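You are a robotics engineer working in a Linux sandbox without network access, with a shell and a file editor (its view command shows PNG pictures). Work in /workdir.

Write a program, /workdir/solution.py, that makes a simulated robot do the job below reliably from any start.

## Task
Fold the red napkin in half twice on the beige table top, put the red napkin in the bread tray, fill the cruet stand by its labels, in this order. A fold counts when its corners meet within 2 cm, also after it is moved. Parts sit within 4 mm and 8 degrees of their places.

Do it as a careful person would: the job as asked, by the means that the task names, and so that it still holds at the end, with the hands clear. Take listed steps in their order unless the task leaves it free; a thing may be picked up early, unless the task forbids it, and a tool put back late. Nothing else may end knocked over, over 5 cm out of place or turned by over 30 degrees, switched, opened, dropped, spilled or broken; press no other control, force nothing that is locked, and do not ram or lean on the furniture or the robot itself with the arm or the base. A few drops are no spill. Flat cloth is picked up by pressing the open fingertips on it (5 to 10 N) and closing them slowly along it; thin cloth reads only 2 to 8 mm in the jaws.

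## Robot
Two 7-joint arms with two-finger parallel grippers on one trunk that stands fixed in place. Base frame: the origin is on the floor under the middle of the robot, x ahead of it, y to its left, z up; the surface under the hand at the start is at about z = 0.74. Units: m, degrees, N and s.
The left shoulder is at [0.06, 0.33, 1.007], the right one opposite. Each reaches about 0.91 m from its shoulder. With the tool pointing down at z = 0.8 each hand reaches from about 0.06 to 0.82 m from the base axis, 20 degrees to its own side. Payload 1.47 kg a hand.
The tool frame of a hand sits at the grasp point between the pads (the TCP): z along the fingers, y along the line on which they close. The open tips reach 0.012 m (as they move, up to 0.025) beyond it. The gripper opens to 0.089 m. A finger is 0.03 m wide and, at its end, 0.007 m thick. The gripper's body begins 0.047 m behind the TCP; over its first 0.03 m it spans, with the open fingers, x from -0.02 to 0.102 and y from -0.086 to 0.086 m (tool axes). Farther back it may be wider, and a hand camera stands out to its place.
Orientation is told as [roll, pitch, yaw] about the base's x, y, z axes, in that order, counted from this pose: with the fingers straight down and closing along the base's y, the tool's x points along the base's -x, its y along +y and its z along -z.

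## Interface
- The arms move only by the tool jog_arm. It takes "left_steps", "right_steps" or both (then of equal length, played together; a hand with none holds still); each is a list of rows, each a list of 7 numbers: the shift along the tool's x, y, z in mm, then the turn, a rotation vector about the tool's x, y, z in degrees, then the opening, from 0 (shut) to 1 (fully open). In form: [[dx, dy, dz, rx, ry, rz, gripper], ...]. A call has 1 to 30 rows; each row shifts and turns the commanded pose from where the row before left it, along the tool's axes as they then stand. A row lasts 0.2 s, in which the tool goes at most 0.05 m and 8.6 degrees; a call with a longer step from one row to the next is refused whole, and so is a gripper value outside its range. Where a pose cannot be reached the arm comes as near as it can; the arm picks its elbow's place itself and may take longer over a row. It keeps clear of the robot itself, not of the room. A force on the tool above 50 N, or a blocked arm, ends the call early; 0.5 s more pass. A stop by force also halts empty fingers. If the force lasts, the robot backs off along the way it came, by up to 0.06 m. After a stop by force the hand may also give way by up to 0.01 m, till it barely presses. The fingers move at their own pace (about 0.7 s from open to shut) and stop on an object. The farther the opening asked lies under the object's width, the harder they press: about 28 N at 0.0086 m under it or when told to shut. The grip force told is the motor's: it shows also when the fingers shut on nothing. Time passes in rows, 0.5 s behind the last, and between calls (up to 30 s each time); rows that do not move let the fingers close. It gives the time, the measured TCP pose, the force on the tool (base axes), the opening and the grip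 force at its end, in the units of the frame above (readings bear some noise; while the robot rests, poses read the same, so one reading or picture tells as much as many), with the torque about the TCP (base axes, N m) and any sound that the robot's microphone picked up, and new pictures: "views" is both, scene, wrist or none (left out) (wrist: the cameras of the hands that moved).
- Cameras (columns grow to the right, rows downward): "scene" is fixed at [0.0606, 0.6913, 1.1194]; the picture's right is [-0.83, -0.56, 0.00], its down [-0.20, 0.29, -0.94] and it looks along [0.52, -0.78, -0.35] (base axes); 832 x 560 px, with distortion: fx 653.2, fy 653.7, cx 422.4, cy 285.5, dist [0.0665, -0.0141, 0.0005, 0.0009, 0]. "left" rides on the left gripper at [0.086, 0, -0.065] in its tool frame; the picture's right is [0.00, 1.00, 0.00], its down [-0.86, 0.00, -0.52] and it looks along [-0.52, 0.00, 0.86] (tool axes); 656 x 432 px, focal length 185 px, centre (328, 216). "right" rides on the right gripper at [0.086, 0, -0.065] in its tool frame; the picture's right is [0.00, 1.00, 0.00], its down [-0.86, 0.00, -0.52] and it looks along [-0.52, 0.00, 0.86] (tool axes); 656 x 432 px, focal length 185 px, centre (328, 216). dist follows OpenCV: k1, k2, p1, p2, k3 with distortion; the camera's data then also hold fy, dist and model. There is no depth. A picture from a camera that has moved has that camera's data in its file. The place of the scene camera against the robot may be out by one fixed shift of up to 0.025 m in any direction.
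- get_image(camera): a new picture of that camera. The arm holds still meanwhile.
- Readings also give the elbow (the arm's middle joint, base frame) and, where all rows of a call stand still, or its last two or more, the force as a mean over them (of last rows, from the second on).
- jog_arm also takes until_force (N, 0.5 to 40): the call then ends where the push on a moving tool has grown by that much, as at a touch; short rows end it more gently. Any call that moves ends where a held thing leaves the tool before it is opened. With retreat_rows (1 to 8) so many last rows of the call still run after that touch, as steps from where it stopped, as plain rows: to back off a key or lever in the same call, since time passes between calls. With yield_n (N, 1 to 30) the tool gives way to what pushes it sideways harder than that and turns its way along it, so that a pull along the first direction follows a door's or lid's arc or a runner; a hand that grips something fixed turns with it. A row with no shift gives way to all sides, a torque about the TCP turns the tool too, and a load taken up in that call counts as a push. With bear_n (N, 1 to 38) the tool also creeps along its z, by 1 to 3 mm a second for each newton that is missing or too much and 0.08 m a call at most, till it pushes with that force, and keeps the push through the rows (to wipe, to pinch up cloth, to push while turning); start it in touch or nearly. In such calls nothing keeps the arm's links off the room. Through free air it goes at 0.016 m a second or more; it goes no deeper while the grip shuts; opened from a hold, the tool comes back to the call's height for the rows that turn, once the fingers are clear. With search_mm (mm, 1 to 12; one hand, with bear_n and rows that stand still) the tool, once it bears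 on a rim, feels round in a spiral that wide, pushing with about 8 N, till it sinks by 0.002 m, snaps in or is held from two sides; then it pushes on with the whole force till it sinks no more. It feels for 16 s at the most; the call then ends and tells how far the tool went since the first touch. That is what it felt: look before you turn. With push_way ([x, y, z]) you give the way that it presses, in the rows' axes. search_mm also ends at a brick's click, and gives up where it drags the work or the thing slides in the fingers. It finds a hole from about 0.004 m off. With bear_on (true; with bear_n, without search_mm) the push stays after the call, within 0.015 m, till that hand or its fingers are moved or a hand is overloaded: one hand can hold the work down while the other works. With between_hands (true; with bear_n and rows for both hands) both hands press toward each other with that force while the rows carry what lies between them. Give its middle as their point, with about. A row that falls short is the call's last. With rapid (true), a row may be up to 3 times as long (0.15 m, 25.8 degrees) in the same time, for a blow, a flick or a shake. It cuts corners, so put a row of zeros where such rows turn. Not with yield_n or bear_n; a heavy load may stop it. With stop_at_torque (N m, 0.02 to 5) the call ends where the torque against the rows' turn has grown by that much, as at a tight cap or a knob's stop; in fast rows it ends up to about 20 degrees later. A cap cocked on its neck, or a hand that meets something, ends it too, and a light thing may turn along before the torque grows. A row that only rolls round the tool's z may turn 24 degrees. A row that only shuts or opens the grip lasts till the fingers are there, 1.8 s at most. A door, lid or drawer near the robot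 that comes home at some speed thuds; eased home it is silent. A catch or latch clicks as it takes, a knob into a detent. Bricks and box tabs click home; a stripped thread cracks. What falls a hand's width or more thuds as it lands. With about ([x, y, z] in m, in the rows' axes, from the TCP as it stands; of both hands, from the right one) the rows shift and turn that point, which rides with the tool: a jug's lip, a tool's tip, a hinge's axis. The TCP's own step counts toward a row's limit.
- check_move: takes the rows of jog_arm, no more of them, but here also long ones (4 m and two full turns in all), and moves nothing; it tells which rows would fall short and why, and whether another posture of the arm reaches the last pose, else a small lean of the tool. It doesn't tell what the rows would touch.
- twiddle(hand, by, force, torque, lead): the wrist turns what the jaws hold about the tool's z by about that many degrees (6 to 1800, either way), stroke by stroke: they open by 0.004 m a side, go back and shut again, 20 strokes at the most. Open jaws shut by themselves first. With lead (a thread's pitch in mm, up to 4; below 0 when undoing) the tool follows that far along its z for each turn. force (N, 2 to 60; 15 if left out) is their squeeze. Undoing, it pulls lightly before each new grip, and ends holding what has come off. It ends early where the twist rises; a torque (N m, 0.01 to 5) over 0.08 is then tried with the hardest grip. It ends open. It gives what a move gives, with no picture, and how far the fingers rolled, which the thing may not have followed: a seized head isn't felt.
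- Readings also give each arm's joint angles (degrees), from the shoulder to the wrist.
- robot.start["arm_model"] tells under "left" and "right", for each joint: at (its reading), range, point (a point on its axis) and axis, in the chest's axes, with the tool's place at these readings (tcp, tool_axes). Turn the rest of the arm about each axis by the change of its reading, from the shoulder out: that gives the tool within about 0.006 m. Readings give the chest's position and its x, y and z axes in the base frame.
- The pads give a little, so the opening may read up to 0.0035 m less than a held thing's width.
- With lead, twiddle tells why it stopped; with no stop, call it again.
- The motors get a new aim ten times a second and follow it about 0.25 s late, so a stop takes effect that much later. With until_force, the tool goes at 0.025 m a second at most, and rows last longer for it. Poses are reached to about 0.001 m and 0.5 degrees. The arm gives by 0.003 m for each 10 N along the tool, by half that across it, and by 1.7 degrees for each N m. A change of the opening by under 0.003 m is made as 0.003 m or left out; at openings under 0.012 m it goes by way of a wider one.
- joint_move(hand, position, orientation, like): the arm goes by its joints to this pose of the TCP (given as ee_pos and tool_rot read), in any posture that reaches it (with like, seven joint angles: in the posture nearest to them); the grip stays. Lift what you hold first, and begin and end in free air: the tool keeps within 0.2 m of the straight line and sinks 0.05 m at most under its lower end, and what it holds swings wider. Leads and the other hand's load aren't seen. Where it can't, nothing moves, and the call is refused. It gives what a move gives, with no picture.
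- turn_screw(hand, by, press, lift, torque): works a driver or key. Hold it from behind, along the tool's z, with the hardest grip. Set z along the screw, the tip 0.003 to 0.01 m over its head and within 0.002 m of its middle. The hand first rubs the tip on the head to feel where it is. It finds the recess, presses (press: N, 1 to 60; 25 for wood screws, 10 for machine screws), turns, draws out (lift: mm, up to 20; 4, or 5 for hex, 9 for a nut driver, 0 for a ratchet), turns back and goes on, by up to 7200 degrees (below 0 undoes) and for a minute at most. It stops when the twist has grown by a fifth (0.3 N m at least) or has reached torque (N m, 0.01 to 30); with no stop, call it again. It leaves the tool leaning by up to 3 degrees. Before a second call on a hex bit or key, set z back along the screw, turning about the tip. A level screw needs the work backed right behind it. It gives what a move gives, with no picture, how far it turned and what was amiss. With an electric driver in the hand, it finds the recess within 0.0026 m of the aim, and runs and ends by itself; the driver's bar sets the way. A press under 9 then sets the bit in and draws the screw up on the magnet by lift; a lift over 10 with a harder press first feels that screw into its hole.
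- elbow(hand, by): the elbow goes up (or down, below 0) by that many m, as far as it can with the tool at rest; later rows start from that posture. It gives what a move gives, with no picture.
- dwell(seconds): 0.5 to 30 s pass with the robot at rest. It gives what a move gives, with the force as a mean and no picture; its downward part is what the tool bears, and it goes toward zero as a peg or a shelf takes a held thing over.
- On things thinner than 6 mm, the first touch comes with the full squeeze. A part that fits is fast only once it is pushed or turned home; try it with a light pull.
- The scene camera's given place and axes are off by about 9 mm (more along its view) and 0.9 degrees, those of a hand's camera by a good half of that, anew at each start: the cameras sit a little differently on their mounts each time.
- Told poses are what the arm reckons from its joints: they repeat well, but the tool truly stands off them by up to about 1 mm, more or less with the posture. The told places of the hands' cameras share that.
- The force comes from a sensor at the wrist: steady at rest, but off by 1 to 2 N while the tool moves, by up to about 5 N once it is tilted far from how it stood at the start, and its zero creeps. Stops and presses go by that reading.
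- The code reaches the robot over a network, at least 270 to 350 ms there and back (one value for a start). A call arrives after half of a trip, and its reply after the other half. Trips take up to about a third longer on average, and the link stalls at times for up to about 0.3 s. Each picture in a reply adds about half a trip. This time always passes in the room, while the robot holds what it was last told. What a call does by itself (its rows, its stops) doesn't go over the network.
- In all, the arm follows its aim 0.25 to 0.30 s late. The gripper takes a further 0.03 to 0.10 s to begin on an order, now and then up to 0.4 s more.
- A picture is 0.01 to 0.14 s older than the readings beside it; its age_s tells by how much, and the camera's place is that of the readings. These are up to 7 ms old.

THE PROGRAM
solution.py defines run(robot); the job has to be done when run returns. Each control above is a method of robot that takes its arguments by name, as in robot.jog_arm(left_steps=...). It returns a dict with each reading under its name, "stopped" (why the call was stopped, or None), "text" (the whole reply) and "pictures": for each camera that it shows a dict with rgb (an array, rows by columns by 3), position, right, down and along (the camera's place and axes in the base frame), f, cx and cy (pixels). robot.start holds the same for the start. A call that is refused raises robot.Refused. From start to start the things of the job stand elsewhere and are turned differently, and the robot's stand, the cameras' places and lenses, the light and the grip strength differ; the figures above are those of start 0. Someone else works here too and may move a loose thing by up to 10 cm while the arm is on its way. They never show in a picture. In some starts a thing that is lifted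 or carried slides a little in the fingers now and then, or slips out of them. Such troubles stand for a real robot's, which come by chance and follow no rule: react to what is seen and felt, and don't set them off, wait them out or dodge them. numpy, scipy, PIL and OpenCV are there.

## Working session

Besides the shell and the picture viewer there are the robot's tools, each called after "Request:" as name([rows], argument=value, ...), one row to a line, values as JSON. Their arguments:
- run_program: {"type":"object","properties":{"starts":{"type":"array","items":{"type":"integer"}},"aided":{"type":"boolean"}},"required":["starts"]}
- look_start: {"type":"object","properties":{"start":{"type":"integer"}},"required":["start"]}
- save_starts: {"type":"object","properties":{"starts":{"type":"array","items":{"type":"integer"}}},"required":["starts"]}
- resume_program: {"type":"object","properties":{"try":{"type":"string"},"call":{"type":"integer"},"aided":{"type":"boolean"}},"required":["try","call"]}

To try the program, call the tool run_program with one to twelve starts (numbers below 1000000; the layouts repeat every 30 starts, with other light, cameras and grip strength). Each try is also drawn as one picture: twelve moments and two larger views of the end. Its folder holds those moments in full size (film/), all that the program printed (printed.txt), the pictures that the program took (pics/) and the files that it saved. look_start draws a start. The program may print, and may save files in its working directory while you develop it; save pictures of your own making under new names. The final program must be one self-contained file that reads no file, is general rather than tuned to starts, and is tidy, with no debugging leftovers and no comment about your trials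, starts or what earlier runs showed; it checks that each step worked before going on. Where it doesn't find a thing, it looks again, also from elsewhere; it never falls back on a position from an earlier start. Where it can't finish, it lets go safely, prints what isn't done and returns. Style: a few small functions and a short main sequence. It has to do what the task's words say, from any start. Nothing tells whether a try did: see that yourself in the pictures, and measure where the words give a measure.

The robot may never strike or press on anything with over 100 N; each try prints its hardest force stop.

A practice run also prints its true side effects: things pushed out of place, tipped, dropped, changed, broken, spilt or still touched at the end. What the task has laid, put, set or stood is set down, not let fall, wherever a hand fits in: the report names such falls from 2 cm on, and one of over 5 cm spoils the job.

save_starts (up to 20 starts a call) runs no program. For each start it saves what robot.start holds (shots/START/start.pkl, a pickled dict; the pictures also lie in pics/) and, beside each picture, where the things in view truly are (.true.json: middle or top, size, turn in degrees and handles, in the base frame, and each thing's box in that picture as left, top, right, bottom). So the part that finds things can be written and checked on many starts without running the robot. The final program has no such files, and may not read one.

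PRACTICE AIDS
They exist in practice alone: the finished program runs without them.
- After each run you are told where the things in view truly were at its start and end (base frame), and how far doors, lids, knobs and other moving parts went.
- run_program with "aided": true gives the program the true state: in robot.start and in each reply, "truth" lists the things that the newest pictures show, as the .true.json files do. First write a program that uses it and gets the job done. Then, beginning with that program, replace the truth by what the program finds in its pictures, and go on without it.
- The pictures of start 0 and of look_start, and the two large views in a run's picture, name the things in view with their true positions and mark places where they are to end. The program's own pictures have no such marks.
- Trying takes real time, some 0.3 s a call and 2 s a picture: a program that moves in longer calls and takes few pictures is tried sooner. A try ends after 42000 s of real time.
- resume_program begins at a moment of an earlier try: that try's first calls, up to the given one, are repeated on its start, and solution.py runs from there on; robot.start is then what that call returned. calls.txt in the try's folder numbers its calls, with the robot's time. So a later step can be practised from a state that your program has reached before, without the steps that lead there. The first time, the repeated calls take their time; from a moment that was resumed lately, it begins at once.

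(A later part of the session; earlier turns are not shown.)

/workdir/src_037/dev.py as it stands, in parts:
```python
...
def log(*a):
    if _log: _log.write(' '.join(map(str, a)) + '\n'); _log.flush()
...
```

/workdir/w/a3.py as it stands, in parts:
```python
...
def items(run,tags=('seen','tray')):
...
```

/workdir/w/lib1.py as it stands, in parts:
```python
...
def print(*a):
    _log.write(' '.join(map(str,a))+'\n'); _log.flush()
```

```bash
cd /workdir; cat > w/undef.py <<'E'
import sys,dis,builtins,importlib.util,types
spec=importlib.util.spec_from_file_location('m',sys.argv[1]); m=importlib.util.module_from_spec(spec); spec.loader.exec_module(m)
code=compile(open(sys.argv[1]).read(),'m','exec'); used=set()
def walk(c):
    for i in dis.get_instructions(c):
        if i.opname in('LOAD_GLOBAL','LOAD_NAME'):
            used.add(i.argval)
            if not hasattr(m,i.argval) and not hasattr(builtins,i.argval) and i.opname=='LOAD_GLOBAL': print('UNDEF',i.argval,c.co_name)
    for k in c.co_consts:
        if isinstance(k,types.CodeType): walk(k)
walk(code); print('unused',[n for n in vars(m) if n not in used and not n.startswith('__')])
E
python3 w/undef.py solution.py; grep -l HEMGAP runs/*/log.txt | cut -c6-8 | uniq -c; grep -h -A1 "HEMGAP " runs/036*/log.txt | grep -v '^--' | paste - - | awk '{print $2,$3,$(NF-0)}' | head -3; sed -n '/^def hem_gap/,/^def middle_line/p' src_036/f_cloth.py
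```

```text
unused ['run', 'ROUNDS', 'TRY']
     11 032
     11 033
     12 035
     12 036
left 8 757.0]]
right 8 757.0]]
left 5 747.0]]
def hem_gap(rig, hem_way):
    """How far apart the corners lie after the first fold, at the worse end; each hand looks at the end below it."""
    rig.move({hand: dict(by=vec(0.03 * hem_way, 0), opening=0.004) for hand in HANDS})
    middle, gaps = (rig.pose("left") + rig.pose("right"))[:2] / 2, []
    for hand in HANDS:
        rig.robot.tag = 'hems'
        view, ways = rig.look(hand), np.array([unit(rig.pose(hand)[:2] - middle), hem_way])
        corners = open_corner(view, Napkin([view], middle), ways, TABLE_Z + 0.002)
        gaps.append(norm(corners[:, None] - corners).max())
        log('HEMGAP', hand, round(1000 * gaps[-1]), ((corners - corners[-1]) @ ways.T * 1000).round().tolist()); state('hem', ways)
    return max(gaps)


def second_fold(rig, scene, hem_way):
    """Fold the doubled napkin in half by both layers of one end; returns the way that the ends then face, or None."""
    goal, hem_hand = FOLD_LINE + 90, int(hem_way[1] < 0)
    for rise in (0.001, 0.002, 0):
        napkin = look_at_napkin(rig, scene.spread)
        for ends in napkin.corners()[[[3, 0], [1, 2]]]:
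            ends[(ends @ hem_way).argmax()] -= VAR['inset'] * hem_way
            outward = -left_of(unit(ends[1] - ends[0]))
            poses, line, holds = edge_holds(rig, ends, END_DEPTH, END_INSET, TABLE_Z + FINGERTIP)
            if all(room_to_pinch(scene, pose, 0.035 * outward) for pose in poses.values()):
                break
        if 0.43 < napkin.area < 0.58 and sweep_up(rig, poses, outward, END_DEPTH, rise, 0.0022):
            break
    else:
        return None
    way = np.sign(outward[0]) * heading(FOLD_LINE)
    holds, targets, _ = drape(rig, holds, (line, goal), way, quarter_place(scene.table) + SIDE / 4 * way)
    if targets is None or not 0.11 < norm(targets[0] - targets[1]) < 0.18:
        lay_out(rig, scene, holds, goal, -np.sign(outward[0]))
        return None
    line = np.clip(wrap(bearing(targets[0] - targets[1]), goal), goal - 7, goal + 7)
    middle = targets[1 - hem_hand] + (1 - 2 * hem_hand) * (holds["left"][0] + END_INSET) * heading(line)
    return close_fold(rig, holds, middle, line, way, VAR['flap'], VAR['iron'])


def inspect(rig, scene, middle, ways, floor):
    """Look closely with the left hand at the folded napkin; returns it and the corners that show at its open corner."""
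    place = middle + (0.015, 0.1) @ ways
    for height in (0.82, 0.85, 0.89):
        pose = rig.arms["left"].in_reach(vec(place, height, wrap(bearing(ways[0]), bearing(place - LEFT_SHOULDER)), 0, 0))
        if room_for(*hand_balls(pose[:3], tool_axes(pose), OPEN), scene.obstacles()) > 0.008:
            break
    rig.move({"left": [dict(to=pose, z=max(height, 0.86), opening=OPEN), dict(to=pose)]})
    rig.robot.tag = 'inspect'
    view = rig.look("left")
    napkin = Napkin([view], middle, floor + 0.003)
    return napkin, open_corner(view, napkin, ways, floor + 0.003)


def astride(rig, place, way, floor):
    """The left hand's pose with its shut fingertips on the floor at this place, to open along this way."""
    spin = wrap(bearing(way) + 90, bearing(place - LEFT_SHOULDER) + 45, 180)
    return rig.arms["left"].in_reach(vec(place, floor + FINGERTIP, spin, 0, 0))


def draw_top_out(rig, scene, corners, ways, floor, rise):
    """Pin the lower layers with one finger and draw the top one out to them with the other; tells whether there was room."""
    short = (corners @ ways.T).max(0) - ways @ corners[-1]
    way, other, short = ways[short.argmax()], ways[1 - short.argmax()], short.max()
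    if not 0.013 < short < 0.05:
        return False
    pin = corners[-1] + (short - 0.007) * way - 0.02 * other
    pose = astride(rig, pin, way, floor)
    if room_for(*hand_balls(pose[:3], tool_axes(pose), 0.02), scene.obstacles("tray")) < 0.004:
        return False
    if floor > TABLE_Z and np.abs(ways @ (pin - scene.tray[:2])).max() > 0.087:
        return False
    close_astride(rig, {"left": pose}, way, np.linspace(short + 0.005, 0.014, int(short / 0.0045)), rise, 1, 4)
    rig.move({"left": dict(by=(0, 0, 0.045), rows=2)})
    return True


def even_out(rig, scene, middle, ways, floor, limit):
    """Bring the folded napkin's corners together as far as may be; returns the napkin and how far apart they lie."""
    for rise in (0.004, 0.0025, 0.004, 0.0055, None):
        napkin, corners = inspect(rig, scene, middle, ways, floor)
        gap = norm(corners[:, None] - corners).max() if 0.2 < napkin.area < 0.34 else SIDE
        log('GAP', round(1000 * gap), ((corners - corners[-1]) @ ways.T * 1000).round().tolist(), round(napkin.area, 3), rise); state('seen', ways)
        if not (rise and limit < gap < 0.06 and draw_top_out(rig, scene, corners, ways, floor, rise)):
            break
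    rig.move({"left": dict(z=0.9)})
    return napkin, gap


# ---------------------------------------------------------------- putting the napkin in the tray

FOLD_DEPTH, ALONE = 0.052, {"left": (0, 0, 0)}


def slide(rig, start, end, turn):
    """Press on the napkin's middle, and slide and turn it on the table."""
    arm = rig.arms["left"]
    spin = bearing(start - arm.shoulder[:2]) + 45 - turn / 2
    if touch_down(rig, {"left": arm.in_reach(vec(start, PINCH_Z - 0.002, spin, 0, 0))}, 0.08):
        rig.move({"left": [dict(rows=5), dict(by=vec(end - start, 0), spin=spin + turn)]}, step=0.015, bear_n=6)
        rig.move({"left": dict(by=(0, 0, 0.07), rows=3)})


def second_fold_ends(napkin, way):
    """The ends of the folded napkin's edge that faces this way, anticlockwise, and the way that it truly faces."""
    ends = np.array([napkin.corner(way + side * left_of(way)) for side in (-1, 1)])
    return ends, -left_of(unit(ends[1] - ends[0]))


def grip_middle(rig, napkin, way, rise, least):
    """Grip all layers at the middle of the edge that faces this way; tells whether that worked."""
    ends, outward = second_fold_ends(napkin, way)
    pose = astride(rig, napkin.crossings(ends.mean(0), outward)[1] - FOLD_DEPTH * outward, outward, TABLE_Z)
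    return sweep_up(rig, {"left": pose}, outward, FOLD_DEPTH, rise, least)


def shake(rig, hands, way):
    """Shake the hanging napkin to and fro, so that its layers part and tucks fall open."""
    rig.move({hand: [*(dict(by=vec(step * way, 0)) for step in (0.03, -0.06, 0.06, -0.06, 0.06, -0.03)), dict(rows=4)]
              for hand in hands}, step=0.1, rapid=True)


def grip_fold(rig, scene, way, rise, least):
    """Find the tray and the napkin before it anew, and grip all layers at the second fold; tells whether that worked."""
    rig.travel("left", vec(scene.tray[:2] - 0.2 * way, 0.98, 0, 0, 0))
    rig.move({"left": dict(opening=OPEN)})
    rig.robot.tag = 'slid'
    views = [rig.look("left")]
    napkin = Napkin(views, scene.tray[:2] - 0.25 * way)
    tray, fit = find_tray(views, scene.tray, (0.02, 0.02, 9))
    log('tray', scene.tray, tray, fit, 'RISE', rise); state('slid')
    if fit > 0.4:
        scene.tray = tray
    return grip_middle(rig, napkin, way, rise, least)


def put_in_tray(rig, scene, napkin, open_way):
    """Draw the folded napkin by its second fold over the tray's rim; tells whether it could be gripped."""
    way, corners = heading(scene.tray[2] - 90), napkin.corners()
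    facing = max(left_of(unit(corners - np.roll(corners, -1, 0))), key=lambda out: -out @ open_way)
    slide(rig, corners.mean(0), scene.tray[:2] - 0.25 * way, wrap(bearing(way) - bearing(facing)))
    if not any(grip_fold(rig, scene, way, *grip) for grip in ((0.003, 0.004), (0.0015, 0.004), (0.0015, 0.0006))):
        return False
    middle, line, high = scene.tray[:2], scene.tray[2], PINCH_Z + 0.08
    if VAR['hang']:
        carry(rig, ALONE, [(middle - 0.22 * way, PINCH_Z + 0.16, line, 8), (middle - 0.22 * way, PINCH_Z + 0.16, line, 3)])
        peek(rig, 'thang', 'scene'); state('thang')
        if VAR['hang'] > 1:
            shake(rig, ALONE, way)
            peek(rig, 'tshaken', 'scene'); state('tshaken')
        carry(rig, ALONE, [(middle - 0.19 * way, PINCH_Z + 0.122, line, 3), (middle - 0.115 * way, PINCH_Z + 0.112, line, 5), (middle - 0.06 * way, high, line, 5)])
    else:
        carry(rig, ALONE, [(middle - 0.15 * way, high, line, 6), (middle - 0.07 * way, high, line, 6)])
    peek(rig, 'over', 'scene'); state('over')
    carry(rig, ALONE, [(middle, PINCH_Z + 0.04, line, 6), (middle + 0.04 * way, PINCH_Z + 0.02, line, 4),
                       (middle + 0.04 * way, PINCH_Z + 0.01, line, 2)])
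    peek(rig, 'laid', 'left'); state('laid')
    let_go(rig, ALONE, way)
    return True
```

Request:
run_program(starts=[853,856,851,865,840,846,841,867,842,855,864,862], aided=true)

```text
start 853: the program ran to its end; ended at 1461 s after 553 calls; force stops 0; side effects: none; picture: runs/038_start853/film.png
truly, at the start (base frame, m): red napkin middle [0.446, 0.169, 0.759], its own corners [[0.352, 0.255, 0.749], [0.43, 0.173, 0.741], [0.53, 0.142, 0.741], [0.408, 0.207, 0.782]], 22% lying open; beige table top top [0.56, 0.0, 0.74], turned -90.0 degrees; set basket top [0.417, -0.212, 0.744], turned -89.0 degrees; salt cellar middle [0.507, -0.036, 0.771], turned 113.0 degrees; pepper pot middle [0.663, -0.13, 0.771], turned -96.0 degrees; oil cruet middle [0.604, -0.282, 0.787], turned -145.0 degrees; vinegar cruet middle [0.602, -0.163, 0.787], turned -114.0 degrees; herb shaker middle [0.531, 0.279, 0.771], turned 79.0 degrees; bread tray middle [0.417, -0.212, 0.757], turned -89.0 degrees; cruet stand middle [0.612, 0.03, 0.752], turned -90.0 degrees; cruet set leaflet middle [0.807, -0.042, 0.873], turned -90.0 degrees
truly, at the end (base frame, m): red napkin middle [0.314, 0.217, 0.746], its own corners [[0.428, 0.384, 0.715], [0.339, 0.269, 0.774], [0.279, 0.077, 0.764], [0.327, 0.313, 0.745]], 34% lying open; beige table top top [0.56, 0.0, 0.74], turned -90.0 degrees; set basket top [0.417, -0.212, 0.744], turned -89.0 degrees; salt cellar middle [0.243, -0.097, 0.771], turned 115.0 degrees; pepper pot middle [0.663, -0.13, 0.771], turned -96.0 degrees; oil cruet middle [0.604, -0.282, 0.787], turned -145.0 degrees; vinegar cruet middle [0.602, -0.163, 0.787], turned -114.0 degrees; herb shaker middle [0.624, 0.281, 0.771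], turned 80.0 degrees; bread tray middle [0.417, -0.212, 0.757], turned -89.0 degrees; cruet stand middle [0.612, 0.03, 0.752], turned -90.0 degrees; cruet set leaflet middle [0.807, -0.042, 0.873], turned -90.0 degrees
truly, parts that move: dough mixer speed dial turns from 0 (shut) to 120 (open) degrees: 0 at the start, 0 to 0 on the way, 0 at the end; dough mixer guard turns from 0 (shut) to 80 (open) degrees: 0 at the start, 0 to 0 on the way, 0 at the end; drinks fridge door turns from 0 (shut) to 112 (open) degrees: 0 at the start, 0 to 0 on the way, 0 at the end

start 856: the program ran to its end; ended at 1183 s after 443 calls; force stops 0; side effects: none; picture: runs/038_start856/film.png
truly, at the start (base frame, m): red napkin middle [0.469, 0.056, 0.758], its own corners [[0.364, 0.133, 0.741], [0.444, 0.067, 0.741], [0.575, 0.016, 0.741], [0.44, 0.131, 0.765]], 24% lying open; beige table top top [0.56, 0.0, 0.74], turned -90.0 degrees; set basket top [0.327, -0.177, 0.744], turned -89.0 degrees; salt cellar middle [0.525, -0.231, 0.771], turned -2.0 degrees; pepper pot middle [0.522, -0.153, 0.771], turned -72.0 degrees; oil cruet middle [0.611, -0.273, 0.787], turned -8.0 degrees; vinegar cruet middle [0.616, -0.204, 0.787], turned 92.0 degrees; herb shaker middle [0.488, 0.3, 0.771], turned 16.0 degrees; bread tray middle [0.327, -0.177, 0.757], turned -89.0 degrees; cruet stand middle [0.612, 0.03, 0.752], turned -90.0 degrees
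truly, at the end (base frame, m): red napkin middle [0.37, 0.19, 0.743], its own corners [[0.544, 0.039, 0.743], [0.512, 0.297, 0.758], [0.223, 0.26, 0.752], [0.247, 0.043, 0.742]], 83% lying open; beige table top top [0.56, 0.0, 0.74], turned -90.0 degrees; set basket top [0.327, -0.177, 0.744], turned -89.0 degrees; salt cellar middle [0.525, -0.231, 0.771], turned -2.0 degrees; pepper pot middle [0.522, -0.153, 0.771], turned -72.0 degrees; oil cruet middle [0.611, -0.273, 0.787], turned -8.0 degrees; vinegar cruet middle [0.616, -0.204, 0.787], turned 92.0 degrees; herb shaker middle [0.62, 0.299, 0.771], turned 17.0 degrees; bread tray middle [0.327, -0.177, 0.757], turned -89.0 degrees; cruet stand middle [0.612, 0.03, 0.752], turned -90.0 degrees
truly, parts that move: dough mixer speed dial turns from 0 (shut) to 120 (open) degrees: 0 at the start, 0 to 0 on the way, 0 at the end; dough mixer guard turns from 0 (shut) to 80 (open) degrees: 0 at the start, 0 to 0 on the way, 0 at the end

start 851: the program ran to its end; ended at 1044 s after 415 calls; force stops 0; side effects: none; picture: runs/038_start851/film.png
truly, at the start (base frame, m): red napkin middle [0.425, 0.067, 0.757], its own corners [[0.343, 0.159, 0.741], [0.401, 0.073, 0.74], [0.515, 0.021, 0.741], [0.408, 0.085, 0.783]], 22% lying open; beige table top top [0.61, -0.05, 0.74], turned -90.0 degrees; set basket top [0.442, -0.247, 0.744], turned -100.0 degrees; salt cellar middle [0.667, -0.357, 0.771], turned 146.0 degrees; pepper pot middle [0.711, -0.293, 0.771], turned -166.0 degrees; oil cruet middle [0.63, -0.258, 0.787], turned 99.0 degrees; vinegar cruet middle [0.645, -0.204, 0.787], turned 86.0 degrees; herb shaker middle [0.567, 0.05, 0.771], turned 76.0 degrees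; bread tray middle [0.442, -0.247, 0.757], turned -100.0 degrees; cruet stand middle [0.662, -0.02, 0.752], turned -90.0 degrees
truly, at the end (base frame, m): red napkin middle [0.447, -0.248, 0.748], its own corners [[0.382, -0.147, 0.749], [0.389, -0.151, 0.747], [0.389, -0.161, 0.745], [0.39, -0.164, 0.752]], 26% lying open; beige table top top [0.61, -0.05, 0.74], turned -90.0 degrees; set basket top [0.442, -0.247, 0.744], turned -100.0 degrees; salt cellar middle [0.667, -0.357, 0.771], turned 146.0 degrees; pepper pot middle [0.711, -0.293, 0.771], turned -166.0 degrees; oil cruet middle [0.63, -0.258, 0.787], turned 99.0 degrees; vinegar cruet middle [0.645, -0.204, 0.787], turned 86.0 degrees; herb shaker middle [0.676, 0.17, 0.771], turned 74.0 degrees; bread tray middle [0.442, -0.247, 0.757], turned -100.0 degrees; cruet stand middle [0.662, -0.02, 0.752], turned -90.0 degrees
truly, parts that move: dough mixer speed dial turns from 0 (shut) to 120 (open) degrees: 0 at the start, 0 to 0 on the way, 0 at the end; dough mixer guard turns from 0 (shut) to 80 (open) degrees: 0 at the start, 0 to 0 on the way, 0 at the end

start 865: the program ran to its end; ended at 1128 s after 444 calls; force stops 0; side effects: none; picture: runs/038_start865/film.png
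truly, at the start (base frame, m): red napkin middle [0.428, 0.098, 0.758], its own corners [[0.347, 0.203, 0.744], [0.393, 0.099, 0.741], [0.498, 0.08, 0.741], [0.436, 0.111, 0.759]], 22% lying open; beige table top top [0.61, -0.05, 0.74], turned -90.0 degrees; set basket top [0.383, -0.233, 0.744], turned -93.0 degrees; salt cellar middle [0.633, -0.181, 0.771], turned -101.0 degrees; pepper pot middle [0.576, 0.03, 0.771], turned 157.0 degrees; oil cruet middle [0.697, -0.251, 0.787], turned -13.0 degrees; vinegar cruet middle [0.547, -0.098, 0.787], turned 140.0 degrees; herb shaker middle [0.73, -0.097, 0.771], turned -24.0 degrees; bread tray middle [0.383, -0.233, 0.757], turned -93.0 degrees; cruet stand middle [0.662, -0.02, 0.752], turned -90.0 degrees
truly, at the end (base frame, m): red napkin middle [0.435, 0.123, 0.743], its own corners [[0.308, 0.259, 0.745], [0.587, 0.255, 0.741], [0.544, -0.038, 0.741], [0.308, -0.026, 0.74]], 77% lying open; beige table top top [0.61, -0.05, 0.74], turned -90.0 degrees; set basket top [0.383, -0.233, 0.744], turned -93.0 degrees; salt cellar middle [0.633, -0.181, 0.771], turned -101.0 degrees; pepper pot middle [0.676, 0.169, 0.771], turned 170.0 degrees; oil cruet middle [0.697, -0.251, 0.787], turned -13.0 degrees; vinegar cruet middle [0.577, -0.229, 0.787], turned 141.0 degrees; herb shaker middle [0.73, -0.097, 0.771], turned -24.0 degrees; bread tray middle [0.383, -0.233, 0.757], turned -93.0 degrees; cruet stand middle [0.662, -0.02, 0.752], turned -90.0 degrees
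truly, parts that move: dough mixer speed dial turns from 0 (shut) to 120 (open) degrees: 0 at the start, 0 to 0 on the way, 0 at the end; dough mixer guard turns from 0 (shut) to 80 (open) degrees: 0 at the start, 0 to 0 on the way, 0 at the end

start 840: the program ran to its end; ended at 1072 s after 435 calls; force stops 0; side effects: none; picture: runs/038_start840/film.png
truly, at the start (base frame, m): red napkin middle [0.484, 0.128, 0.76], its own corners [[0.366, 0.164, 0.757], [0.454, 0.118, 0.741], [0.6, 0.097, 0.741], [0.422, 0.185, 0.765]], 20% lying open; beige table top top [0.66, -0.05, 0.74], turned -90.0 degrees; set basket top [0.433, -0.25, 0.744], turned -89.0 degrees; salt cellar middle [0.845, -0.327, 0.771], turned -75.0 degrees; pepper pot middle [0.484, -0.07, 0.771], turned -162.0 degrees; oil cruet middle [0.678, -0.252, 0.787], turned 99.0 degrees; vinegar cruet middle [0.734, -0.206, 0.787], turned 173.0 degrees; herb shaker middle [0.726, 0.165, 0.771], turned -127.0 degrees; bread tray middle [0.433, -0.25, 0.757], turned -89.0 degrees; cruet stand middle [0.712, -0.02, 0.752], turned -90.0 degrees
truly, at the end (base frame, m): red napkin middle [0.439, -0.256, 0.75], its own corners [[0.511, -0.17, 0.746], [0.506, -0.175, 0.76], [0.498, -0.185, 0.748], [0.502, -0.17, 0.75]], 23% lying open; beige table top top [0.66, -0.05, 0.74], turned -90.0 degrees; set basket top [0.433, -0.25, 0.744], turned -89.0 degrees; salt cellar middle [0.845, -0.327, 0.771], turned -75.0 degrees; pepper pot middle [0.606, -0.151, 0.771], turned -174.0 degrees; oil cruet middle [0.678, -0.252, 0.787], turned 99.0 degrees; vinegar cruet middle [0.734, -0.206, 0.787], turned 173.0 degrees; herb shaker middle [0.726, 0.165, 0.771], turned -127.0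 degrees; bread tray middle [0.433, -0.25, 0.757], turned -89.0 degrees; cruet stand middle [0.713, -0.022, 0.752], turned -90.0 degrees; cruet set leaflet middle [0.899, -0.048, 0.873], turned -94.0 degrees
truly, parts that move: dough mixer speed dial turns from 0 (shut) to 120 (open) degrees: 0 at the start, 0 to 0 on the way, 0 at the end; dough mixer guard turns from 0 (shut) to 80 (open) degrees: 0 at the start, 0 to 0 on the way, 0 at the end; drinks fridge door turns from 0 (shut) to 112 (open) degrees: 0 at the start, 0 to 0 on the way, 0 at the end

start 846: the program ran to its end; ended at 1473 s after 573 calls; force stops 1, the hardest at 50 N; side effects: none; picture: runs/038_start846/film.png
truly, at the start (base frame, m): red napkin middle [0.479, 0.078, 0.759], its own corners [[0.4, 0.183, 0.744], [0.448, 0.089, 0.741], [0.546, 0.035, 0.741], [0.468, 0.093, 0.758]], 23% lying open; beige table top top [0.66, -0.05, 0.74], turned -90.0 degrees; set basket top [0.439, -0.228, 0.744], turned -81.0 degrees; salt cellar middle [0.621, -0.322, 0.771], turned -64.0 degrees; pepper pot middle [0.681, -0.228, 0.771], turned 64.0 degrees; oil cruet middle [0.74, -0.189, 0.787], turned -88.0 degrees; vinegar cruet middle [0.628, -0.058, 0.787], turned -117.0 degrees; herb shaker middle [0.546, 0.234, 0.771], turned -31.0 degrees; bread tray middle [0.439, -0.228, 0.757], turned -81.0 degrees
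truly, at the end (base frame, m): red napkin middle [0.485, 0.119, 0.742], its own corners [[0.32, -0.045, 0.741], [0.332, 0.277, 0.747], [0.647, 0.281, 0.751], [0.648, -0.039, 0.754]], 95% lying open; beige table top top [0.66, -0.05, 0.74], turned -90.0 degrees; set basket top [0.439, -0.228, 0.744], turned -81.0 degrees; salt cellar middle [0.621, -0.322, 0.771], turned -64.0 degrees; pepper pot middle [0.681, -0.228, 0.771], turned 64.0 degrees; oil cruet middle [0.74, -0.189, 0.787], turned -88.0 degrees; vinegar cruet middle [0.726, -0.292, 0.787], turned -125.0 degrees; herb shaker middle [0.726, 0.228, 0.771], turned -29.0 degrees; bread tray middle [0.439, -0.228, 0.757], turned -81.0 degrees; cruet stand middle [0.712, -0.02, 0.752], turned -90.0 degrees
truly, parts that move: dough mixer speed dial turns from 0 (shut) to 120 (open) degrees: 0 at the start, 0 to 0 on the way, 0 at the end; dough mixer guard turns from 0 (shut) to 80 (open) degrees: 0 at the start, 0 to 0 on the way, 0 at the end

start 841: the program ran to its end; ended at 1205 s after 437 calls; force stops 0; side effects: none; picture: runs/038_start841/film.png
truly, at the start (base frame, m): red napkin middle [0.507, 0.167, 0.759], its own corners [[0.457, 0.264, 0.741], [0.476, 0.171, 0.741], [0.603, 0.084, 0.741], [0.451, 0.238, 0.762]], 22% lying open; beige table top top [0.66, 0.0, 0.74], turned -90.0 degrees; set basket top [0.439, -0.19, 0.744], turned -84.0 degrees; salt cellar middle [0.614, 0.001, 0.771], turned -131.0 degrees; pepper pot middle [0.605, -0.167, 0.771], turned 161.0 degrees; oil cruet middle [0.733, -0.163, 0.787], turned 67.0 degrees; vinegar cruet middle [0.625, -0.089, 0.787], turned 116.0 degrees; herb shaker middle [0.751, 0.2, 0.771], turned -86.0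 degrees; bread tray middle [0.439, -0.19, 0.757], turned -84.0 degrees; cruet stand middle [0.712, 0.03, 0.752], turned -90.0 degrees
truly, at the end (base frame, m): red napkin middle [0.489, 0.155, 0.743], its own corners [[0.641, 0.032, 0.741], [0.649, 0.295, 0.746], [0.329, 0.309, 0.741], [0.345, 0.009, 0.749]], 86% lying open; beige table top top [0.66, 0.0, 0.74], turned -90.0 degrees; set basket top [0.439, -0.19, 0.744], turned -84.0 degrees; salt cellar middle [0.622, -0.098, 0.771], turned -139.0 degrees; pepper pot middle [0.605, -0.167, 0.771], turned 161.0 degrees; oil cruet middle [0.733, -0.163, 0.787], turned 67.0 degrees; vinegar cruet middle [0.663, -0.22, 0.787], turned 118.0 degrees; herb shaker middle [0.751, 0.2, 0.771], turned -86.0 degrees; bread tray middle [0.439, -0.19, 0.757], turned -84.0 degrees; cruet stand middle [0.712, 0.03, 0.752], turned -90.0 degrees
truly, parts that move: dough mixer speed dial turns from 0 (shut) to 120 (open) degrees: 0 at the start, 0 to 0 on the way, 0 at the end; dough mixer guard turns from 0 (shut) to 80 (open) degrees: 0 at the start, 0 to 0 on the way, 0 at the end

start 867: the program ran to its end; ended at 1366 s after 526 calls; force stops 0; side effects: none; picture: runs/038_start867/film.png
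truly, at the start (base frame, m): red napkin middle [0.548, 0.085, 0.761], its own corners [[0.456, 0.148, 0.758], [0.531, 0.089, 0.741], [0.62, 0.005, 0.775], [0.514, 0.137, 0.784]], 18% lying open; beige table top top [0.66, 0.0, 0.74], turned -90.0 degrees; set basket top [0.432, -0.209, 0.744], turned -88.0 degrees; salt cellar middle [0.622, 0.029, 0.771], turned -15.0 degrees; pepper pot middle [0.665, -0.294, 0.771], turned 102.0 degrees; oil cruet middle [0.606, -0.231, 0.787], turned -31.0 degrees; vinegar cruet middle [0.751, -0.134, 0.787], turned 64.0 degrees; herb shaker middle [0.582, 0.237, 0.771], turned -155.0 degrees; bread tray middle [0.432, -0.209, 0.757], turned -88.0 degrees; cruet stand middle [0.712, 0.03, 0.752], turned -90.0 degrees
truly, at the end (base frame, m): red napkin middle [0.477, 0.166, 0.743], its own corners [[0.626, -0.006, 0.745], [0.37, 0.027, 0.74], [0.348, 0.309, 0.741], [0.633, 0.324, 0.741]], 83% lying open; beige table top top [0.66, 0.0, 0.74], turned -90.0 degrees; set basket top [0.432, -0.209, 0.744], turned -88.0 degrees; salt cellar middle [0.625, -0.099, 0.771], turned -25.0 degrees; pepper pot middle [0.665, -0.294, 0.771], turned 102.0 degrees; oil cruet middle [0.606, -0.231, 0.787], turned -31.0 degrees; vinegar cruet middle [0.751, -0.134, 0.787], turned 64.0 degrees; herb shaker middle [0.724, 0.24, 0.771], turned -153.0 degrees; bread tray middle [0.432, -0.209, 0.757], turned -88.0 degrees; cruet stand middle [0.712, 0.03, 0.752], turned -90.0 degrees
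truly, parts that move: dough mixer speed dial turns from 0 (shut) to 120 (open) degrees: 0 at the start, 0 to 0 on the way, 0 at the end; dough mixer guard turns from 0 (shut) to 80 (open) degrees: 0 at the start, 0 to 0 on the way, 0 at the end; drinks fridge door turns from 0 (shut) to 112 (open) degrees: 0 at the start, 0 to 0 on the way, 0 at the end

start 842: the program ran to its end; ended at 940 s after 354 calls; force stops 0; side effects: set napkin is still touched; picture: runs/038_start842/film.png
truly, at the start (base frame, m): red napkin middle [0.492, 0.121, 0.761], its own corners [[0.439, 0.245, 0.741], [0.483, 0.132, 0.742], [0.54, 0.003, 0.741], [0.455, 0.18, 0.783]], 23% lying open; beige table top top [0.61, 0.05, 0.74], turned -90.0 degrees; set basket top [0.396, -0.092, 0.744], turned -92.0 degrees; salt cellar middle [0.608, -0.255, 0.771], turned -102.0 degrees; pepper pot middle [0.609, -0.092, 0.771], turned -144.0 degrees; oil cruet middle [0.678, -0.17, 0.787], turned 132.0 degrees; vinegar cruet middle [0.733, -0.106, 0.787], turned -111.0 degrees; herb shaker middle [0.697, 0.284, 0.771], turned 16.0 degrees; bread tray middle [0.396, -0.092, 0.757], turned -92.0 degrees
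truly, at the end (base frame, m): red napkin middle [0.418, 0.265, 0.766], its own corners [[0.272, 0.195, 0.819], [0.36, 0.128, 0.751], [0.603, 0.238, 0.743], [0.568, 0.339, 0.815]], 50% lying open; beige table top top [0.61, 0.05, 0.74], turned -90.0 degrees; set basket top [0.396, -0.092, 0.744], turned -92.0 degrees; salt cellar middle [0.608, -0.255, 0.771], turned -102.0 degrees; pepper pot middle [0.609, -0.092, 0.771], turned -144.0 degrees; oil cruet middle [0.678, -0.17, 0.787], turned 132.0 degrees; vinegar cruet middle [0.733, -0.106, 0.787], turned -111.0 degrees; herb shaker middle [0.697, 0.284, 0.771], turned 16.0 degrees; cruet stand middle [0.662, 0.08, 0.752], turned -90.0 degrees; dough mixer speed dial middle [0.588, 0.607, 0.68], turned to 0.0 degrees (shut 0.0, open 120.0); bread tray middle [0.396, -0.092, 0.757], turned -92.0 degrees; dough mixer guard middle [0.5, 0.553, 0.583], turned to 0.0 degrees (shut 0.0, open 80.0); cruet set leaflet middle [0.869, 0.05, 0.873], turned -90.0 degrees
truly, parts that move: dough mixer speed dial turns from 0 (shut) to 120 (open) degrees: 0 at the start, 0 to 0 on the way, 0 at the end; dough mixer guard turns from 0 (shut) to 80 (open) degrees: 0 at the start, 0 to 0 on the way, 0 at the end

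start 855: the program ran to its end; ended at 1393 s after 543 calls; force stops 0; side effects: none; picture: runs/038_start855/film.png
truly, at the start (base frame, m): red napkin middle [0.494, 0.176, 0.758], its own corners [[0.4, 0.266, 0.759], [0.472, 0.192, 0.741], [0.584, 0.123, 0.741], [0.462, 0.236, 0.772]], 22% lying open; beige table top top [0.66, 0.05, 0.74], turned -90.0 degrees; set basket top [0.427, -0.15, 0.744], turned -93.0 degrees; salt cellar middle [0.653, -0.237, 0.771], turned -123.0 degrees; pepper pot middle [0.619, -0.002, 0.771], turned 119.0 degrees; oil cruet middle [0.724, -0.211, 0.787], turned -72.0 degrees; vinegar cruet middle [0.668, -0.09, 0.787], turned 39.0 degrees; herb shaker middle [0.733, 0.26, 0.771], turned 95.0 degrees; drinks fridge door middle [0.43, -0.637, 0.956], turned to 0.0 degrees (shut 0.0, open 112.0); drink can middle [0.619, -0.639, 0.852], turned -90.0 degrees; drink can middle [0.62, -0.548, 0.852], turned -92.0 degrees; drink can middle [0.618, -0.46, 0.852], turned -91.0 degrees; cruet stand middle [0.712, 0.08, 0.752], turned -90.0 degrees; drink can middle [0.699, -0.55, 0.852], turned -92.0 degrees; drink can middle [0.7, -0.641, 0.852], turned -92.0 degrees; bread tray middle [0.427, -0.15, 0.757], turned -93.0 degrees
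truly, at the end (base frame, m): red napkin middle [0.555, 0.252, 0.748], its own corners [[0.592, 0.403, 0.741], [0.651, 0.383, 0.751], [0.608, 0.072, 0.741], [0.491, 0.24, 0.741]], 41% lying open; beige table top top [0.66, 0.05, 0.74], turned -90.0 degrees; set basket top [0.427, -0.15, 0.744], turned -93.0 degrees; salt cellar middle [0.653, -0.237, 0.771], turned -123.0 degrees; pepper pot middle [0.639, -0.158, 0.771], turned 154.0 degrees; oil cruet middle [0.724, -0.211, 0.787], turned -72.0 degrees; vinegar cruet middle [0.668, -0.09, 0.787], turned 39.0 degrees; herb shaker middle [0.733, 0.26, 0.771], turned 95.0 degrees; bread tray middle [0.427, -0.15, 0.757], turned -93.0 degrees; cruet stand middle [0.713, 0.08, 0.752], turned -90.0 degrees
truly, parts that move: drinks fridge door turns from 0 (shut) to 112 (open) degrees: 0 at the start, 0 to 0 on the way, 0 at the end; dough mixer speed dial turns from 0 (shut) to 120 (open) degrees: 0 at the start, 0 to 0 on the way, 0 at the end; dough mixer guard turns from 0 (shut) to 80 (open) degrees: 0 at the start, 0 to 0 on the way, 0 at the end

start 864: the program ran to its end; ended at 1176 s after 474 calls; force stops 0; side effects: none; picture: runs/038_start864/film.png
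truly, at the start (base frame, m): red napkin middle [0.553, 0.084, 0.76], its own corners [[0.467, 0.176, 0.746], [0.53, 0.098, 0.741], [0.651, 0.014, 0.741], [0.54, 0.163, 0.75]], 21% lying open; beige table top top [0.71, -0.05, 0.74], turned -90.0 degrees; set basket top [0.478, -0.256, 0.744], turned -92.0 degrees; salt cellar middle [0.672, -0.12, 0.771], turned -113.0 degrees; pepper pot middle [0.672, -0.031, 0.771], turned -156.0 degrees; oil cruet middle [0.684, -0.339, 0.787], turned -132.0 degrees; vinegar cruet middle [0.671, -0.246, 0.787], turned -100.0 degrees; herb shaker middle [0.732, 0.172, 0.771], turned 10.0 degrees; bread tray middle [0.478, -0.256, 0.757], turned -92.0 degrees
truly, at the end (base frame, m): red napkin middle [0.506, 0.115, 0.743], its own corners [[0.673, -0.017, 0.741], [0.655, 0.26, 0.741], [0.35, 0.278, 0.747], [0.348, -0.05, 0.741]], 89% lying open; beige table top top [0.71, -0.05, 0.74], turned -90.0 degrees; set basket top [0.478, -0.256, 0.744], turned -92.0 degrees; salt cellar middle [0.672, -0.149, 0.771], turned -117.0 degrees; pepper pot middle [0.753, -0.209, 0.771], turned -158.0 degrees; oil cruet middle [0.684, -0.339, 0.787], turned -132.0 degrees; vinegar cruet middle [0.671, -0.246, 0.787], turned -100.0 degrees; herb shaker middle [0.771, 0.17, 0.771], turned 12.0 degrees; bread tray middle [0.478, -0.256, 0.757], turned -92.0 degrees; cruet stand middle [0.762, -0.02, 0.752], turned -90.0 degrees
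truly, parts that move: dough mixer speed dial turns from 0 (shut) to 120 (open) degrees: 0 at the start, 0 to 0 on the way, 0 at the end; dough mixer guard turns from 0 (shut) to 80 (open) degrees: 0 at the start, 0 to 0 on the way, 0 at the end

start 862: the program ran to its end; ended at 1160 s after 431 calls; force stops 0; side effects: none; picture: runs/038_start862/film.png
truly, at the start (base frame, m): red napkin middle [0.588, 0.274, 0.758], its own corners [[0.492, 0.372, 0.741], [0.566, 0.281, 0.741], [0.71, 0.228, 0.741], [0.573, 0.349, 0.769]], 23% lying open; beige table top top [0.71, 0.1, 0.74], turned -90.0 degrees; set basket top [0.466, -0.026, 0.744], turned -90.0 degrees; salt cellar middle [0.715, -0.153, 0.771], turned 103.0 degrees; pepper pot middle [0.644, 0.084, 0.771], turned 11.0 degrees; oil cruet middle [0.641, -0.101, 0.787], turned -133.0 degrees; vinegar cruet middle [0.67, -0.024, 0.787], turned 44.0 degrees; herb shaker middle [0.684, 0.36, 0.771], turned 111.0 degrees; drinks fridge door middle [0.48, -0.587, 0.956], turned to 0.0 degrees (shut 0.0, open 112.0); drink can middle [0.669, -0.589, 0.852], turned -90.0 degrees; drink can middle [0.67, -0.498, 0.852], turned -92.0 degrees; drink can middle [0.668, -0.41, 0.852], turned -91.0 degrees; bread tray middle [0.466, -0.026, 0.757], turned -90.0 degrees; drink can middle [0.75, -0.591, 0.852], turned -92.0 degrees; drink can middle [0.749, -0.499, 0.852], turned -92.0 degrees; drink can middle [0.748, -0.409, 0.852], turned -90.0 degrees
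truly, at the end (base frame, m): red napkin middle [0.494, 0.265, 0.747], its own corners [[0.36, 0.427, 0.741], [0.651, 0.393, 0.755], [0.621, 0.107, 0.742], [0.358, 0.133, 0.747]], 73% lying open; beige table top top [0.71, 0.1, 0.74], turned -90.0 degrees; set basket top [0.466, -0.027, 0.744], turned -90.0 degrees; salt cellar middle [0.715, -0.153, 0.771], turned 103.0 degrees; pepper pot middle [0.753, -0.054, 0.771], turned -3.0 degrees; oil cruet middle [0.641, -0.101, 0.787], turned -133.0 degrees; vinegar cruet middle [0.67, -0.024, 0.787], turned 44.0 degrees; herb shaker middle [0.77, 0.367, 0.771], turned 111.0 degrees; bread tray middle [0.466, -0.027, 0.757], turned -90.0 degrees; cruet stand middle [0.762, 0.13, 0.752], turned -90.0 degrees
truly, parts that move: drinks fridge door turns from 0 (shut) to 112 (open) degrees: 0 at the start, 0 to 0 on the way, 0 at the end; dough mixer speed dial turns from 0 (shut) to 120 (open) degrees: 0 at the start, 0 to 0 on the way, 0 at the end; dough mixer guard turns from 0 (shut) to 80 (open) degrees: 0 at the start, 0 to 0 on the way, 0 at the end; dough mixer hook turns from 0 (shut) to 180 (open) degrees: 0 at the start, 0 to 0 on the way, 0 at the end
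```

```bash
cd /workdir; cp -r src src_038; cat > w/m7.py <<'E'
import sys,glob,re,numpy as np,collections
def cs(l): return np.array(eval(l[l.index('[['):l.index(']]')+2]))
f=lambda a:' '.join('%3d'%x for x in a)
S=collections.defaultdict(list)
for d in sorted(glob.glob(f'runs/{sys.argv[1]}_*')):
    row=[]
    for l in open(d+'/log.txt'):
        if not l.startswith('ST '): continue
        t=l.split()[1]
        if t=='hang': c=cs(l); print(d[-3:],'hang z',f(c[:,2]-c[:,2].min()),'s',f(c[:,1]-c[:,1].max()))
        if t=='rehang': c=cs(l); print('    rehang z',f(c[:,2]-c[:,2].min()),'s',f(c[:,1]-c[:,1].max()))
        if t[0] in 'vw' or t=='layA':
            c=cs(l); o=c[:,0] if t[1]!='R' else -c[::-1,0]; o=o-o[1]
            if t[0]=='v': last=o; continue
            print('      %-7s%3s o'%(t,l.split()[2]),f(o),'| s',f(c[:,1]-c[:,1].max()),'| before unroll',f(last) if t!='layA' else '')
            if int(l.split()[2])<60: S[t].append(np.r_[o,int(l.split()[2])])
for k,v in S.items(): print(k.ljust(7),len(v),f(np.mean(v,0)),'sd',f(np.std(v,0)),'median',f(np.median(v,0)))
E
python3 w/m7.py 038 > w/o.txt; tail -13 w/o.txt; head -110 w/o.txt; grep -h -A12 Traceback runs/038*/log.txt | grep -E "Error|Failed" | sort | uniq -c
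```

```text
      layA    31 o  -9   0 -13 -15 | s  -2   0 -28  -3 | before unroll 
wbase   11  -5   0   0 -17  24 sd   7   0   8   6  10 median  -3   0  -2 -15  21
wr22    10  -3   0   0 -16  23 sd   4   0  11   8  10 median  -2   0  -2 -15  19
wdiag   10  -2   0   0 -15  24 sd   6   0  13   7  10 median  -2   0   0 -14  20
wfast   10  -2   0   0 -15  25 sd   6   0  14   8  11 median  -1   0  -1 -15  20
wbob    8  -4   0   0 -12  28 sd   3   0  11   6  12 median  -3   0  -2 -11  25
wgraze  9  -2   0   0 -15  28 sd   5   0  11   9  12 median  -1   0  -3 -14  26
wR0     10  -3   0  -5 -21  31 sd   8   0  14  10  14 median  -2   0  -1 -19  28
wR30    8  -5   0  -6 -19  26 sd  10   0  15  10   8 median  -4   0  -2 -17  27
wR50    8  -7   0  -6 -20  26 sd   9   0  15  10   8 median  -7   0  -3 -19  25
wR70    6  -7   0  -2 -18  25 sd   9   0   7   5   3 median  -8   0  -4 -20  24
wRd50   6  -4   0  -3 -19  24 sd   8   0   9   7   4 median  -5   0  -5 -22  26
layA    9  -5   0  -4 -22  31 sd   4   0   4   9  12 median  -4   0  -6 -19  26
840 hang z   5   0   6   5 s  -9  -2  -8   0
      wbase   16 o   0   0 -12 -14 | s  -7   0 -10  -5 | before unroll   1   0 -12 -15
      wr22    14 o   0   0  -5 -13 | s  -7   0  -9  -5 | before unroll  -1   0  -5 -13
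      wdiag   18 o  -2   0  -7 -17 | s  -8   0  -8  -7 | before unroll   0   0  -8 -17
      wfast   17 o  -1   0  -5 -16 | s  -7   0  -5  -3 | before unroll  -1   0  -5 -16
      wbob    18 o  -4   0  -3 -13 | s  -4   0 -12 -12 | before unroll  -4   0  -4 -14
      wgraze  16 o  -2   0  -3 -14 | s  -4   0  -6  -7 | before unroll  -2   0  -3 -14
      wR0     17 o  -2   0  -4 -16 | s   0   0  -4  -1 | before unroll  -1   0  -7 -19
      wR30    20 o  -3   0  -5 -19 | s  -9   0  -6  -4 | before unroll  -4   0  -7 -23
      wR50    22 o  -5   0  -4 -21 | s  -7   0  -8  -4 | before unroll  -5   0  -5 -24
      wR70    20 o  -8   0  -8 -19 | s  -8   0 -12  -2 | before unroll  -8   0  -9 -20
      wRd50   27 o   1   0 -15 -26 | s -10   0 -16 -10 | before unroll  -1   0 -14 -26
    rehang z   9   3   0   7 s -14   0 -16  -5
      layA    24 o  -4   0   0 -19 | s  -9   0 -15   0 | before unroll 
840 hang z  13   0   0   9 s   0  -1  -4  -6
      layA    31 o  -1   0  -6 -25 | s   0  -4 -20 -16 | before unroll 
841 hang z   2   2   0   9 s -17 -13   0 -15
      wbase   27 o  -3   0  -5 -25 | s  -7 -10  -4   0 | before unroll  -2   0  -4 -26
      wr22    25 o  -5   0  -2 -24 | s   0 -12  -3  -4 | before unroll  -5   0  -5 -25
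      wdiag   22 o  10   0  11  -8 | s -10 -20   0  -6 | before unroll  14   0  13  -8
      wfast   25 o   8   0   5 -15 | s -13 -23   0  -4 | before unroll  10   0   6 -15
      wbob    31 o   0   0   5  -7 | s   0 -31  -7  -9 | before unroll   1   0   6  -5
      wgraze  32 o   5   0   6 -14 | s  -4 -28   0   0 | before unroll   6   0   8 -12
      wR0     26 o  -6   0 -14 -25 | s   0 -24  -3 -16 | before unroll  -4   0 -14 -29
      wR30    26 o  -9   0 -13 -26 | s   0 -20   0 -13 | before unroll  -9   0 -14 -30
      wR50    26 o -10   0 -12 -25 | s   0 -19  -2 -13 | before unroll -10   0 -14 -29
      wR70    23 o -13   0 -10 -22 | s   0 -18  -1 -10 | before unroll -13   0 -14 -26
      wRd50   26 o -14   0 -13 -27 | s   0 -18  -1  -9 | before unroll -14   0 -15 -34
    rehang z  12  11   0  14 s   0 -22  -8 -15
      layA   100 o  12   0 -43 -79 | s   0 -22  -7 -43 | before unroll 
842 hang z  33   6   0  11 s   0 -16 -22 -10
      wbase   34 o -23   0   0 -15 | s   0 -15 -25  -9 | before unroll -24   0  -2 -19
      wr22    88 o -28   0 -25 -14 | s   0 -72 -88 -18 | before unroll -28   0 -26 -17
      wdiag  111 o -51   0 -51 -37 | s   0 -99 -101 -22 | before unroll -55   0 -53 -44
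      wfast  121 o -52   0 -39 -36 | s   0 -108 -121 -26 | before unroll -58   0 -38 -39
      wbob   118 o -52   0 -50 -48 | s   0 -105 -114 -21 | before unroll -55   0 -51 -56
      wgraze 122 o -55   0 -42 -40 | s   0 -100 -122 -25 | before unroll -60   0 -41 -46
      wR0    138 o   2   0 -31 -48 | s   0 -94 -129 -35 | before unroll   4   0 -34 -49
      wR30   139 o  -2   0 -23 -49 | s   0 -98 -130 -35 | before unroll  -3   0 -27 -51
      wR50   144 o  -1   0 -27 -47 | s   0 -104 -136 -40 | before unroll   1   0 -31 -48
      wR70   153 o   6   0 -22 -45 | s   0 -113 -146 -47 | before unroll  -1   0 -27 -59
      wRd50  148 o   6   0 -38 -38 | s   0 -109 -143 -35 | before unroll   1   0 -48 -33
    rehang z  40   0  19  14 s   0 -117 -103 -16
      layA   127 o -59   0 -55 -66 | s   0 -112 -116 -21 | before unroll 
846 hang z   4   0   3   5 s -16 -11   0  -2
      layA    26 o  -1   0  -6 -15 | s -19 -17  -7   0 | before unroll 
851 hang z   4   0   5   2 s  -9   0  -6 -10
      wbase   18 o   2   0  -3 -15 | s -10   0  -8  -6 | before unroll   1   0  -5 -17
      wr22    19 o   0   0  -3 -18 | s -10   0  -8  -7 | before unroll   0   0  -2 -18
      wdiag   19 o  -2   0  -5 -18 | s  -8   0  -7  -6 | before unroll  -2   0  -6 -20
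      wfast   22 o   0   0  -7 -21 | s -10   0  -3  -3 | before unroll   1   0  -7 -22
      wbob   114 o   0   0 -60 -107 | s  -8   0 -10 -37 | before unroll   0   0 -60 -113
      wgraze  40 o   1   0  -5 -37 | s  -9   0  -4 -16 | before unroll   2   0  -6 -37
      wR0     29 o -13   0  -1 -13 | s  -5   0  -2 -16 | before unroll -14   0   0 -14
      wR30    31 o -17   0   0 -15 | s  -5   0  -5 -18 | before unroll -17   0   2 -13
      wR50    31 o -17   0   2 -17 | s  -5   0  -4 -17 | before unroll -18   0   2 -18
      wR70    30 o -19   0   0 -20 | s  -5   0  -9 -14 | before unroll -23   0   2 -19
      wRd50   28 o -13   0   5 -23 | s  -1   0  -3 -12 | before unroll -13   0   4 -27
    rehang z  15   0   6  21 s -13   0  -9 -15
      layA    49 o  -9   0 -11 -45 | s -11   0 -11 -20 | before unroll 
853 hang z  10   0   1   9 s   0  -4  -6  -8
      wbase   19 o  -5   0  -2 -19 | s   0  -4  -8  -4 | before unroll  -5   0  -4 -21
      wr22    20 o  -8   0  -2 -18 | s   0  -8  -6  -4 | before unroll  -5   0  -4 -20
      wdiag   17 o  -8   0   0 -16 | s   0  -7  -9  -8 | before unroll  -8   0  -3 -18
      wfast   19 o -11   0  -1 -18 | s   0  -9  -7  -5 | before unroll  -8   0  -2 -20
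      wbob    19 o  -6   0  -1  -7 | s   0 -10 -16  -8 | before unroll  -7   0  -1  -6
      wgraze  16 o  -5   0  -6  -7 | s   0  -8  -8  -8 | before unroll  -4   0  -7  -7
      wR0     29 o   2   0   0 -22 | s   0 -12  -9 -15 | before unroll   2   0   0 -25
      wR30    21 o  -3   0  -3 -19 | s   0  -8  -8 -10 | before unroll  -3   0  -6 -22
      wR50    24 o  -5   0  -6 -21 | s   0  -5 -10 -13 | before unroll  -5   0  -9 -24
      wR70    25 o  -3   0  -6 -21 | s   0  -6 -10 -16 | before unroll  -3   0  -7 -23
      wRd50   23 o  -4   0  -6 -22 | s   0  -7  -9 -10 | before unroll  -3   0 -14 -30
    rehang z  14   0   3   6 s   0  -8  -9 -12
      layA   104 o  -7   0  -3 -96 | s   0  -7 -10 -48 | before unroll 
855 hang z  38  29   0  36 s  -1  -9  -1   0
      wbase   79 o  -6   0  19 -56 | s   0  -5  -4 -28 | before unroll  -5   0  17 -58
      wr22   119 o -39   0  16 -93 | s   0 -76 -60 -13 | before unroll -38   0  13 -100
      wdiag  104 o -30   0 -11 -74 | s   0 -92 -69 -18 | before unroll -22   0 -18 -72
      wfast  121 o -33   0  26 -66 | s   0 -92 -91 -11 | before unroll -34   0  26 -71
      wbob   112 o  -5   0  33 -52 | s   0 -97 -95 -22 | before unroll   3   0  28 -57
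      wgraze 133 o -30   0  31 -66 | s   0 -101 -108 -16 | before unroll -28   0  31 -71
      wR0    135 o -56   0 -18 -91 | s   0 -108 -99 -27 | before unroll -48   0 -16 -91
      wR30   165 o -66   0 -39 -93 | s   0 -117 -136 -16 | before unroll -55   0 -35 -85
      wR50   143 o -91   0 -54 -84 | s   0 -127 -115 -13 | before unroll -85   0 -55 -100
      wR70   145 o -97   0 -77 -93 | s   0 -119 -112 -13 | before unroll -94   0 -78 -90
      wRd50  144 o -76   0 -79 -91 | s   0 -107 -112  -4 | before unroll -72   0 -75 -91
    rehang z  46   6   0  64 s   0 -112 -120  -8
      layA   140 o -51   0 -37 -73 | s   0 -107 -138 -13 | before unroll 
856 hang z   6   5   0   3 s  -4  -2   0  -9
      wbase   15 o   0   0  -2 -11 | s   0  -2  -4  -9 | before unroll   2   0  -5 -15
      wr22    12 o  -1   0   1 -10 | s  -2  -1   0  -5 | before unroll   0   0  -2 -13
      wdiag   15 o   0   0   0 -11 | s  -2  -3   0 -10 | before unroll   1   0  -7 -19
      wfast   13 o  -1   0  -1  -9 | s  -4  -4   0 -10 | before unroll   1   0  -2 -10
      wbob    16 o   0   0   2  -9 | s  -2  -5   0 -11 | before unroll   0   0  -3 -15
      wgraze  14 o  -1   0  -1  -8 | s  -4 -11   0 -12 | before unroll   0   0  -1  -8
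      wR0     18 o   0   0  -1 -15 | s  -5 -17   0 -14 | before unroll   2   0  -1 -16
      wR30    14 o  -5   0  -2 -14 | s  -2 -10   0 -10 | before unroll  -5   0  -3 -15
      wR50    16 o  -6   0  -2 -14 | s   0 -10  -3 -10 | before unroll  -6   0  -3 -15
      wR70    23 o  -9   0  -2 -21 | s   0 -11  -9 -13 | before unroll  -9   0  -5 -23
      wRd50   14 o  -7   0  -4 -13 | s   0  -9  -3  -8 | before unroll   4   0  -1 -10
    rehang z   9   3   0   7 s   0  -5  -1  -9
      layA    16 o  -9   0   0 -16 | s   0  -9  -6  -8 | before unroll 
862 hang z  13   6   0  15 s  -3 -37   0 -12
      wbase   50 o  -3   0  -2 -32 | s  -1 -50   0 -18 | before unroll  -1   0  -2 -33
      wr22    52 o  -1   0   3 -34 | s  -1 -52   0 -25 | before unroll  -1   0   2 -36
      wdiag   52 o  -3   0   4 -32 | s  -1 -52   0 -23 | before unroll  -4   0   2 -36
      wfast   55 o  -3   0   2 -31 | s  -7 -55   0 -24 | before unroll  -3   0   1 -33
      wbob    55 o  -3   0  -8 -27 | s  -4 -54   0 -31 | before unroll   3   0  -6 -25
      wgraze  55 o  -1   0   0 -23 | s  -4 -55   0 -31 | before unroll   5   0   1 -22
      wR0     59 o -13   0  -8 -25 | s   0 -56  -3 -34 | before unroll -13   0 -13 -30
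      2     if time.time()-_t0>CAP+extra: raise Failed('wall cap')
      2 <run_path>.Failed: wall cap
```

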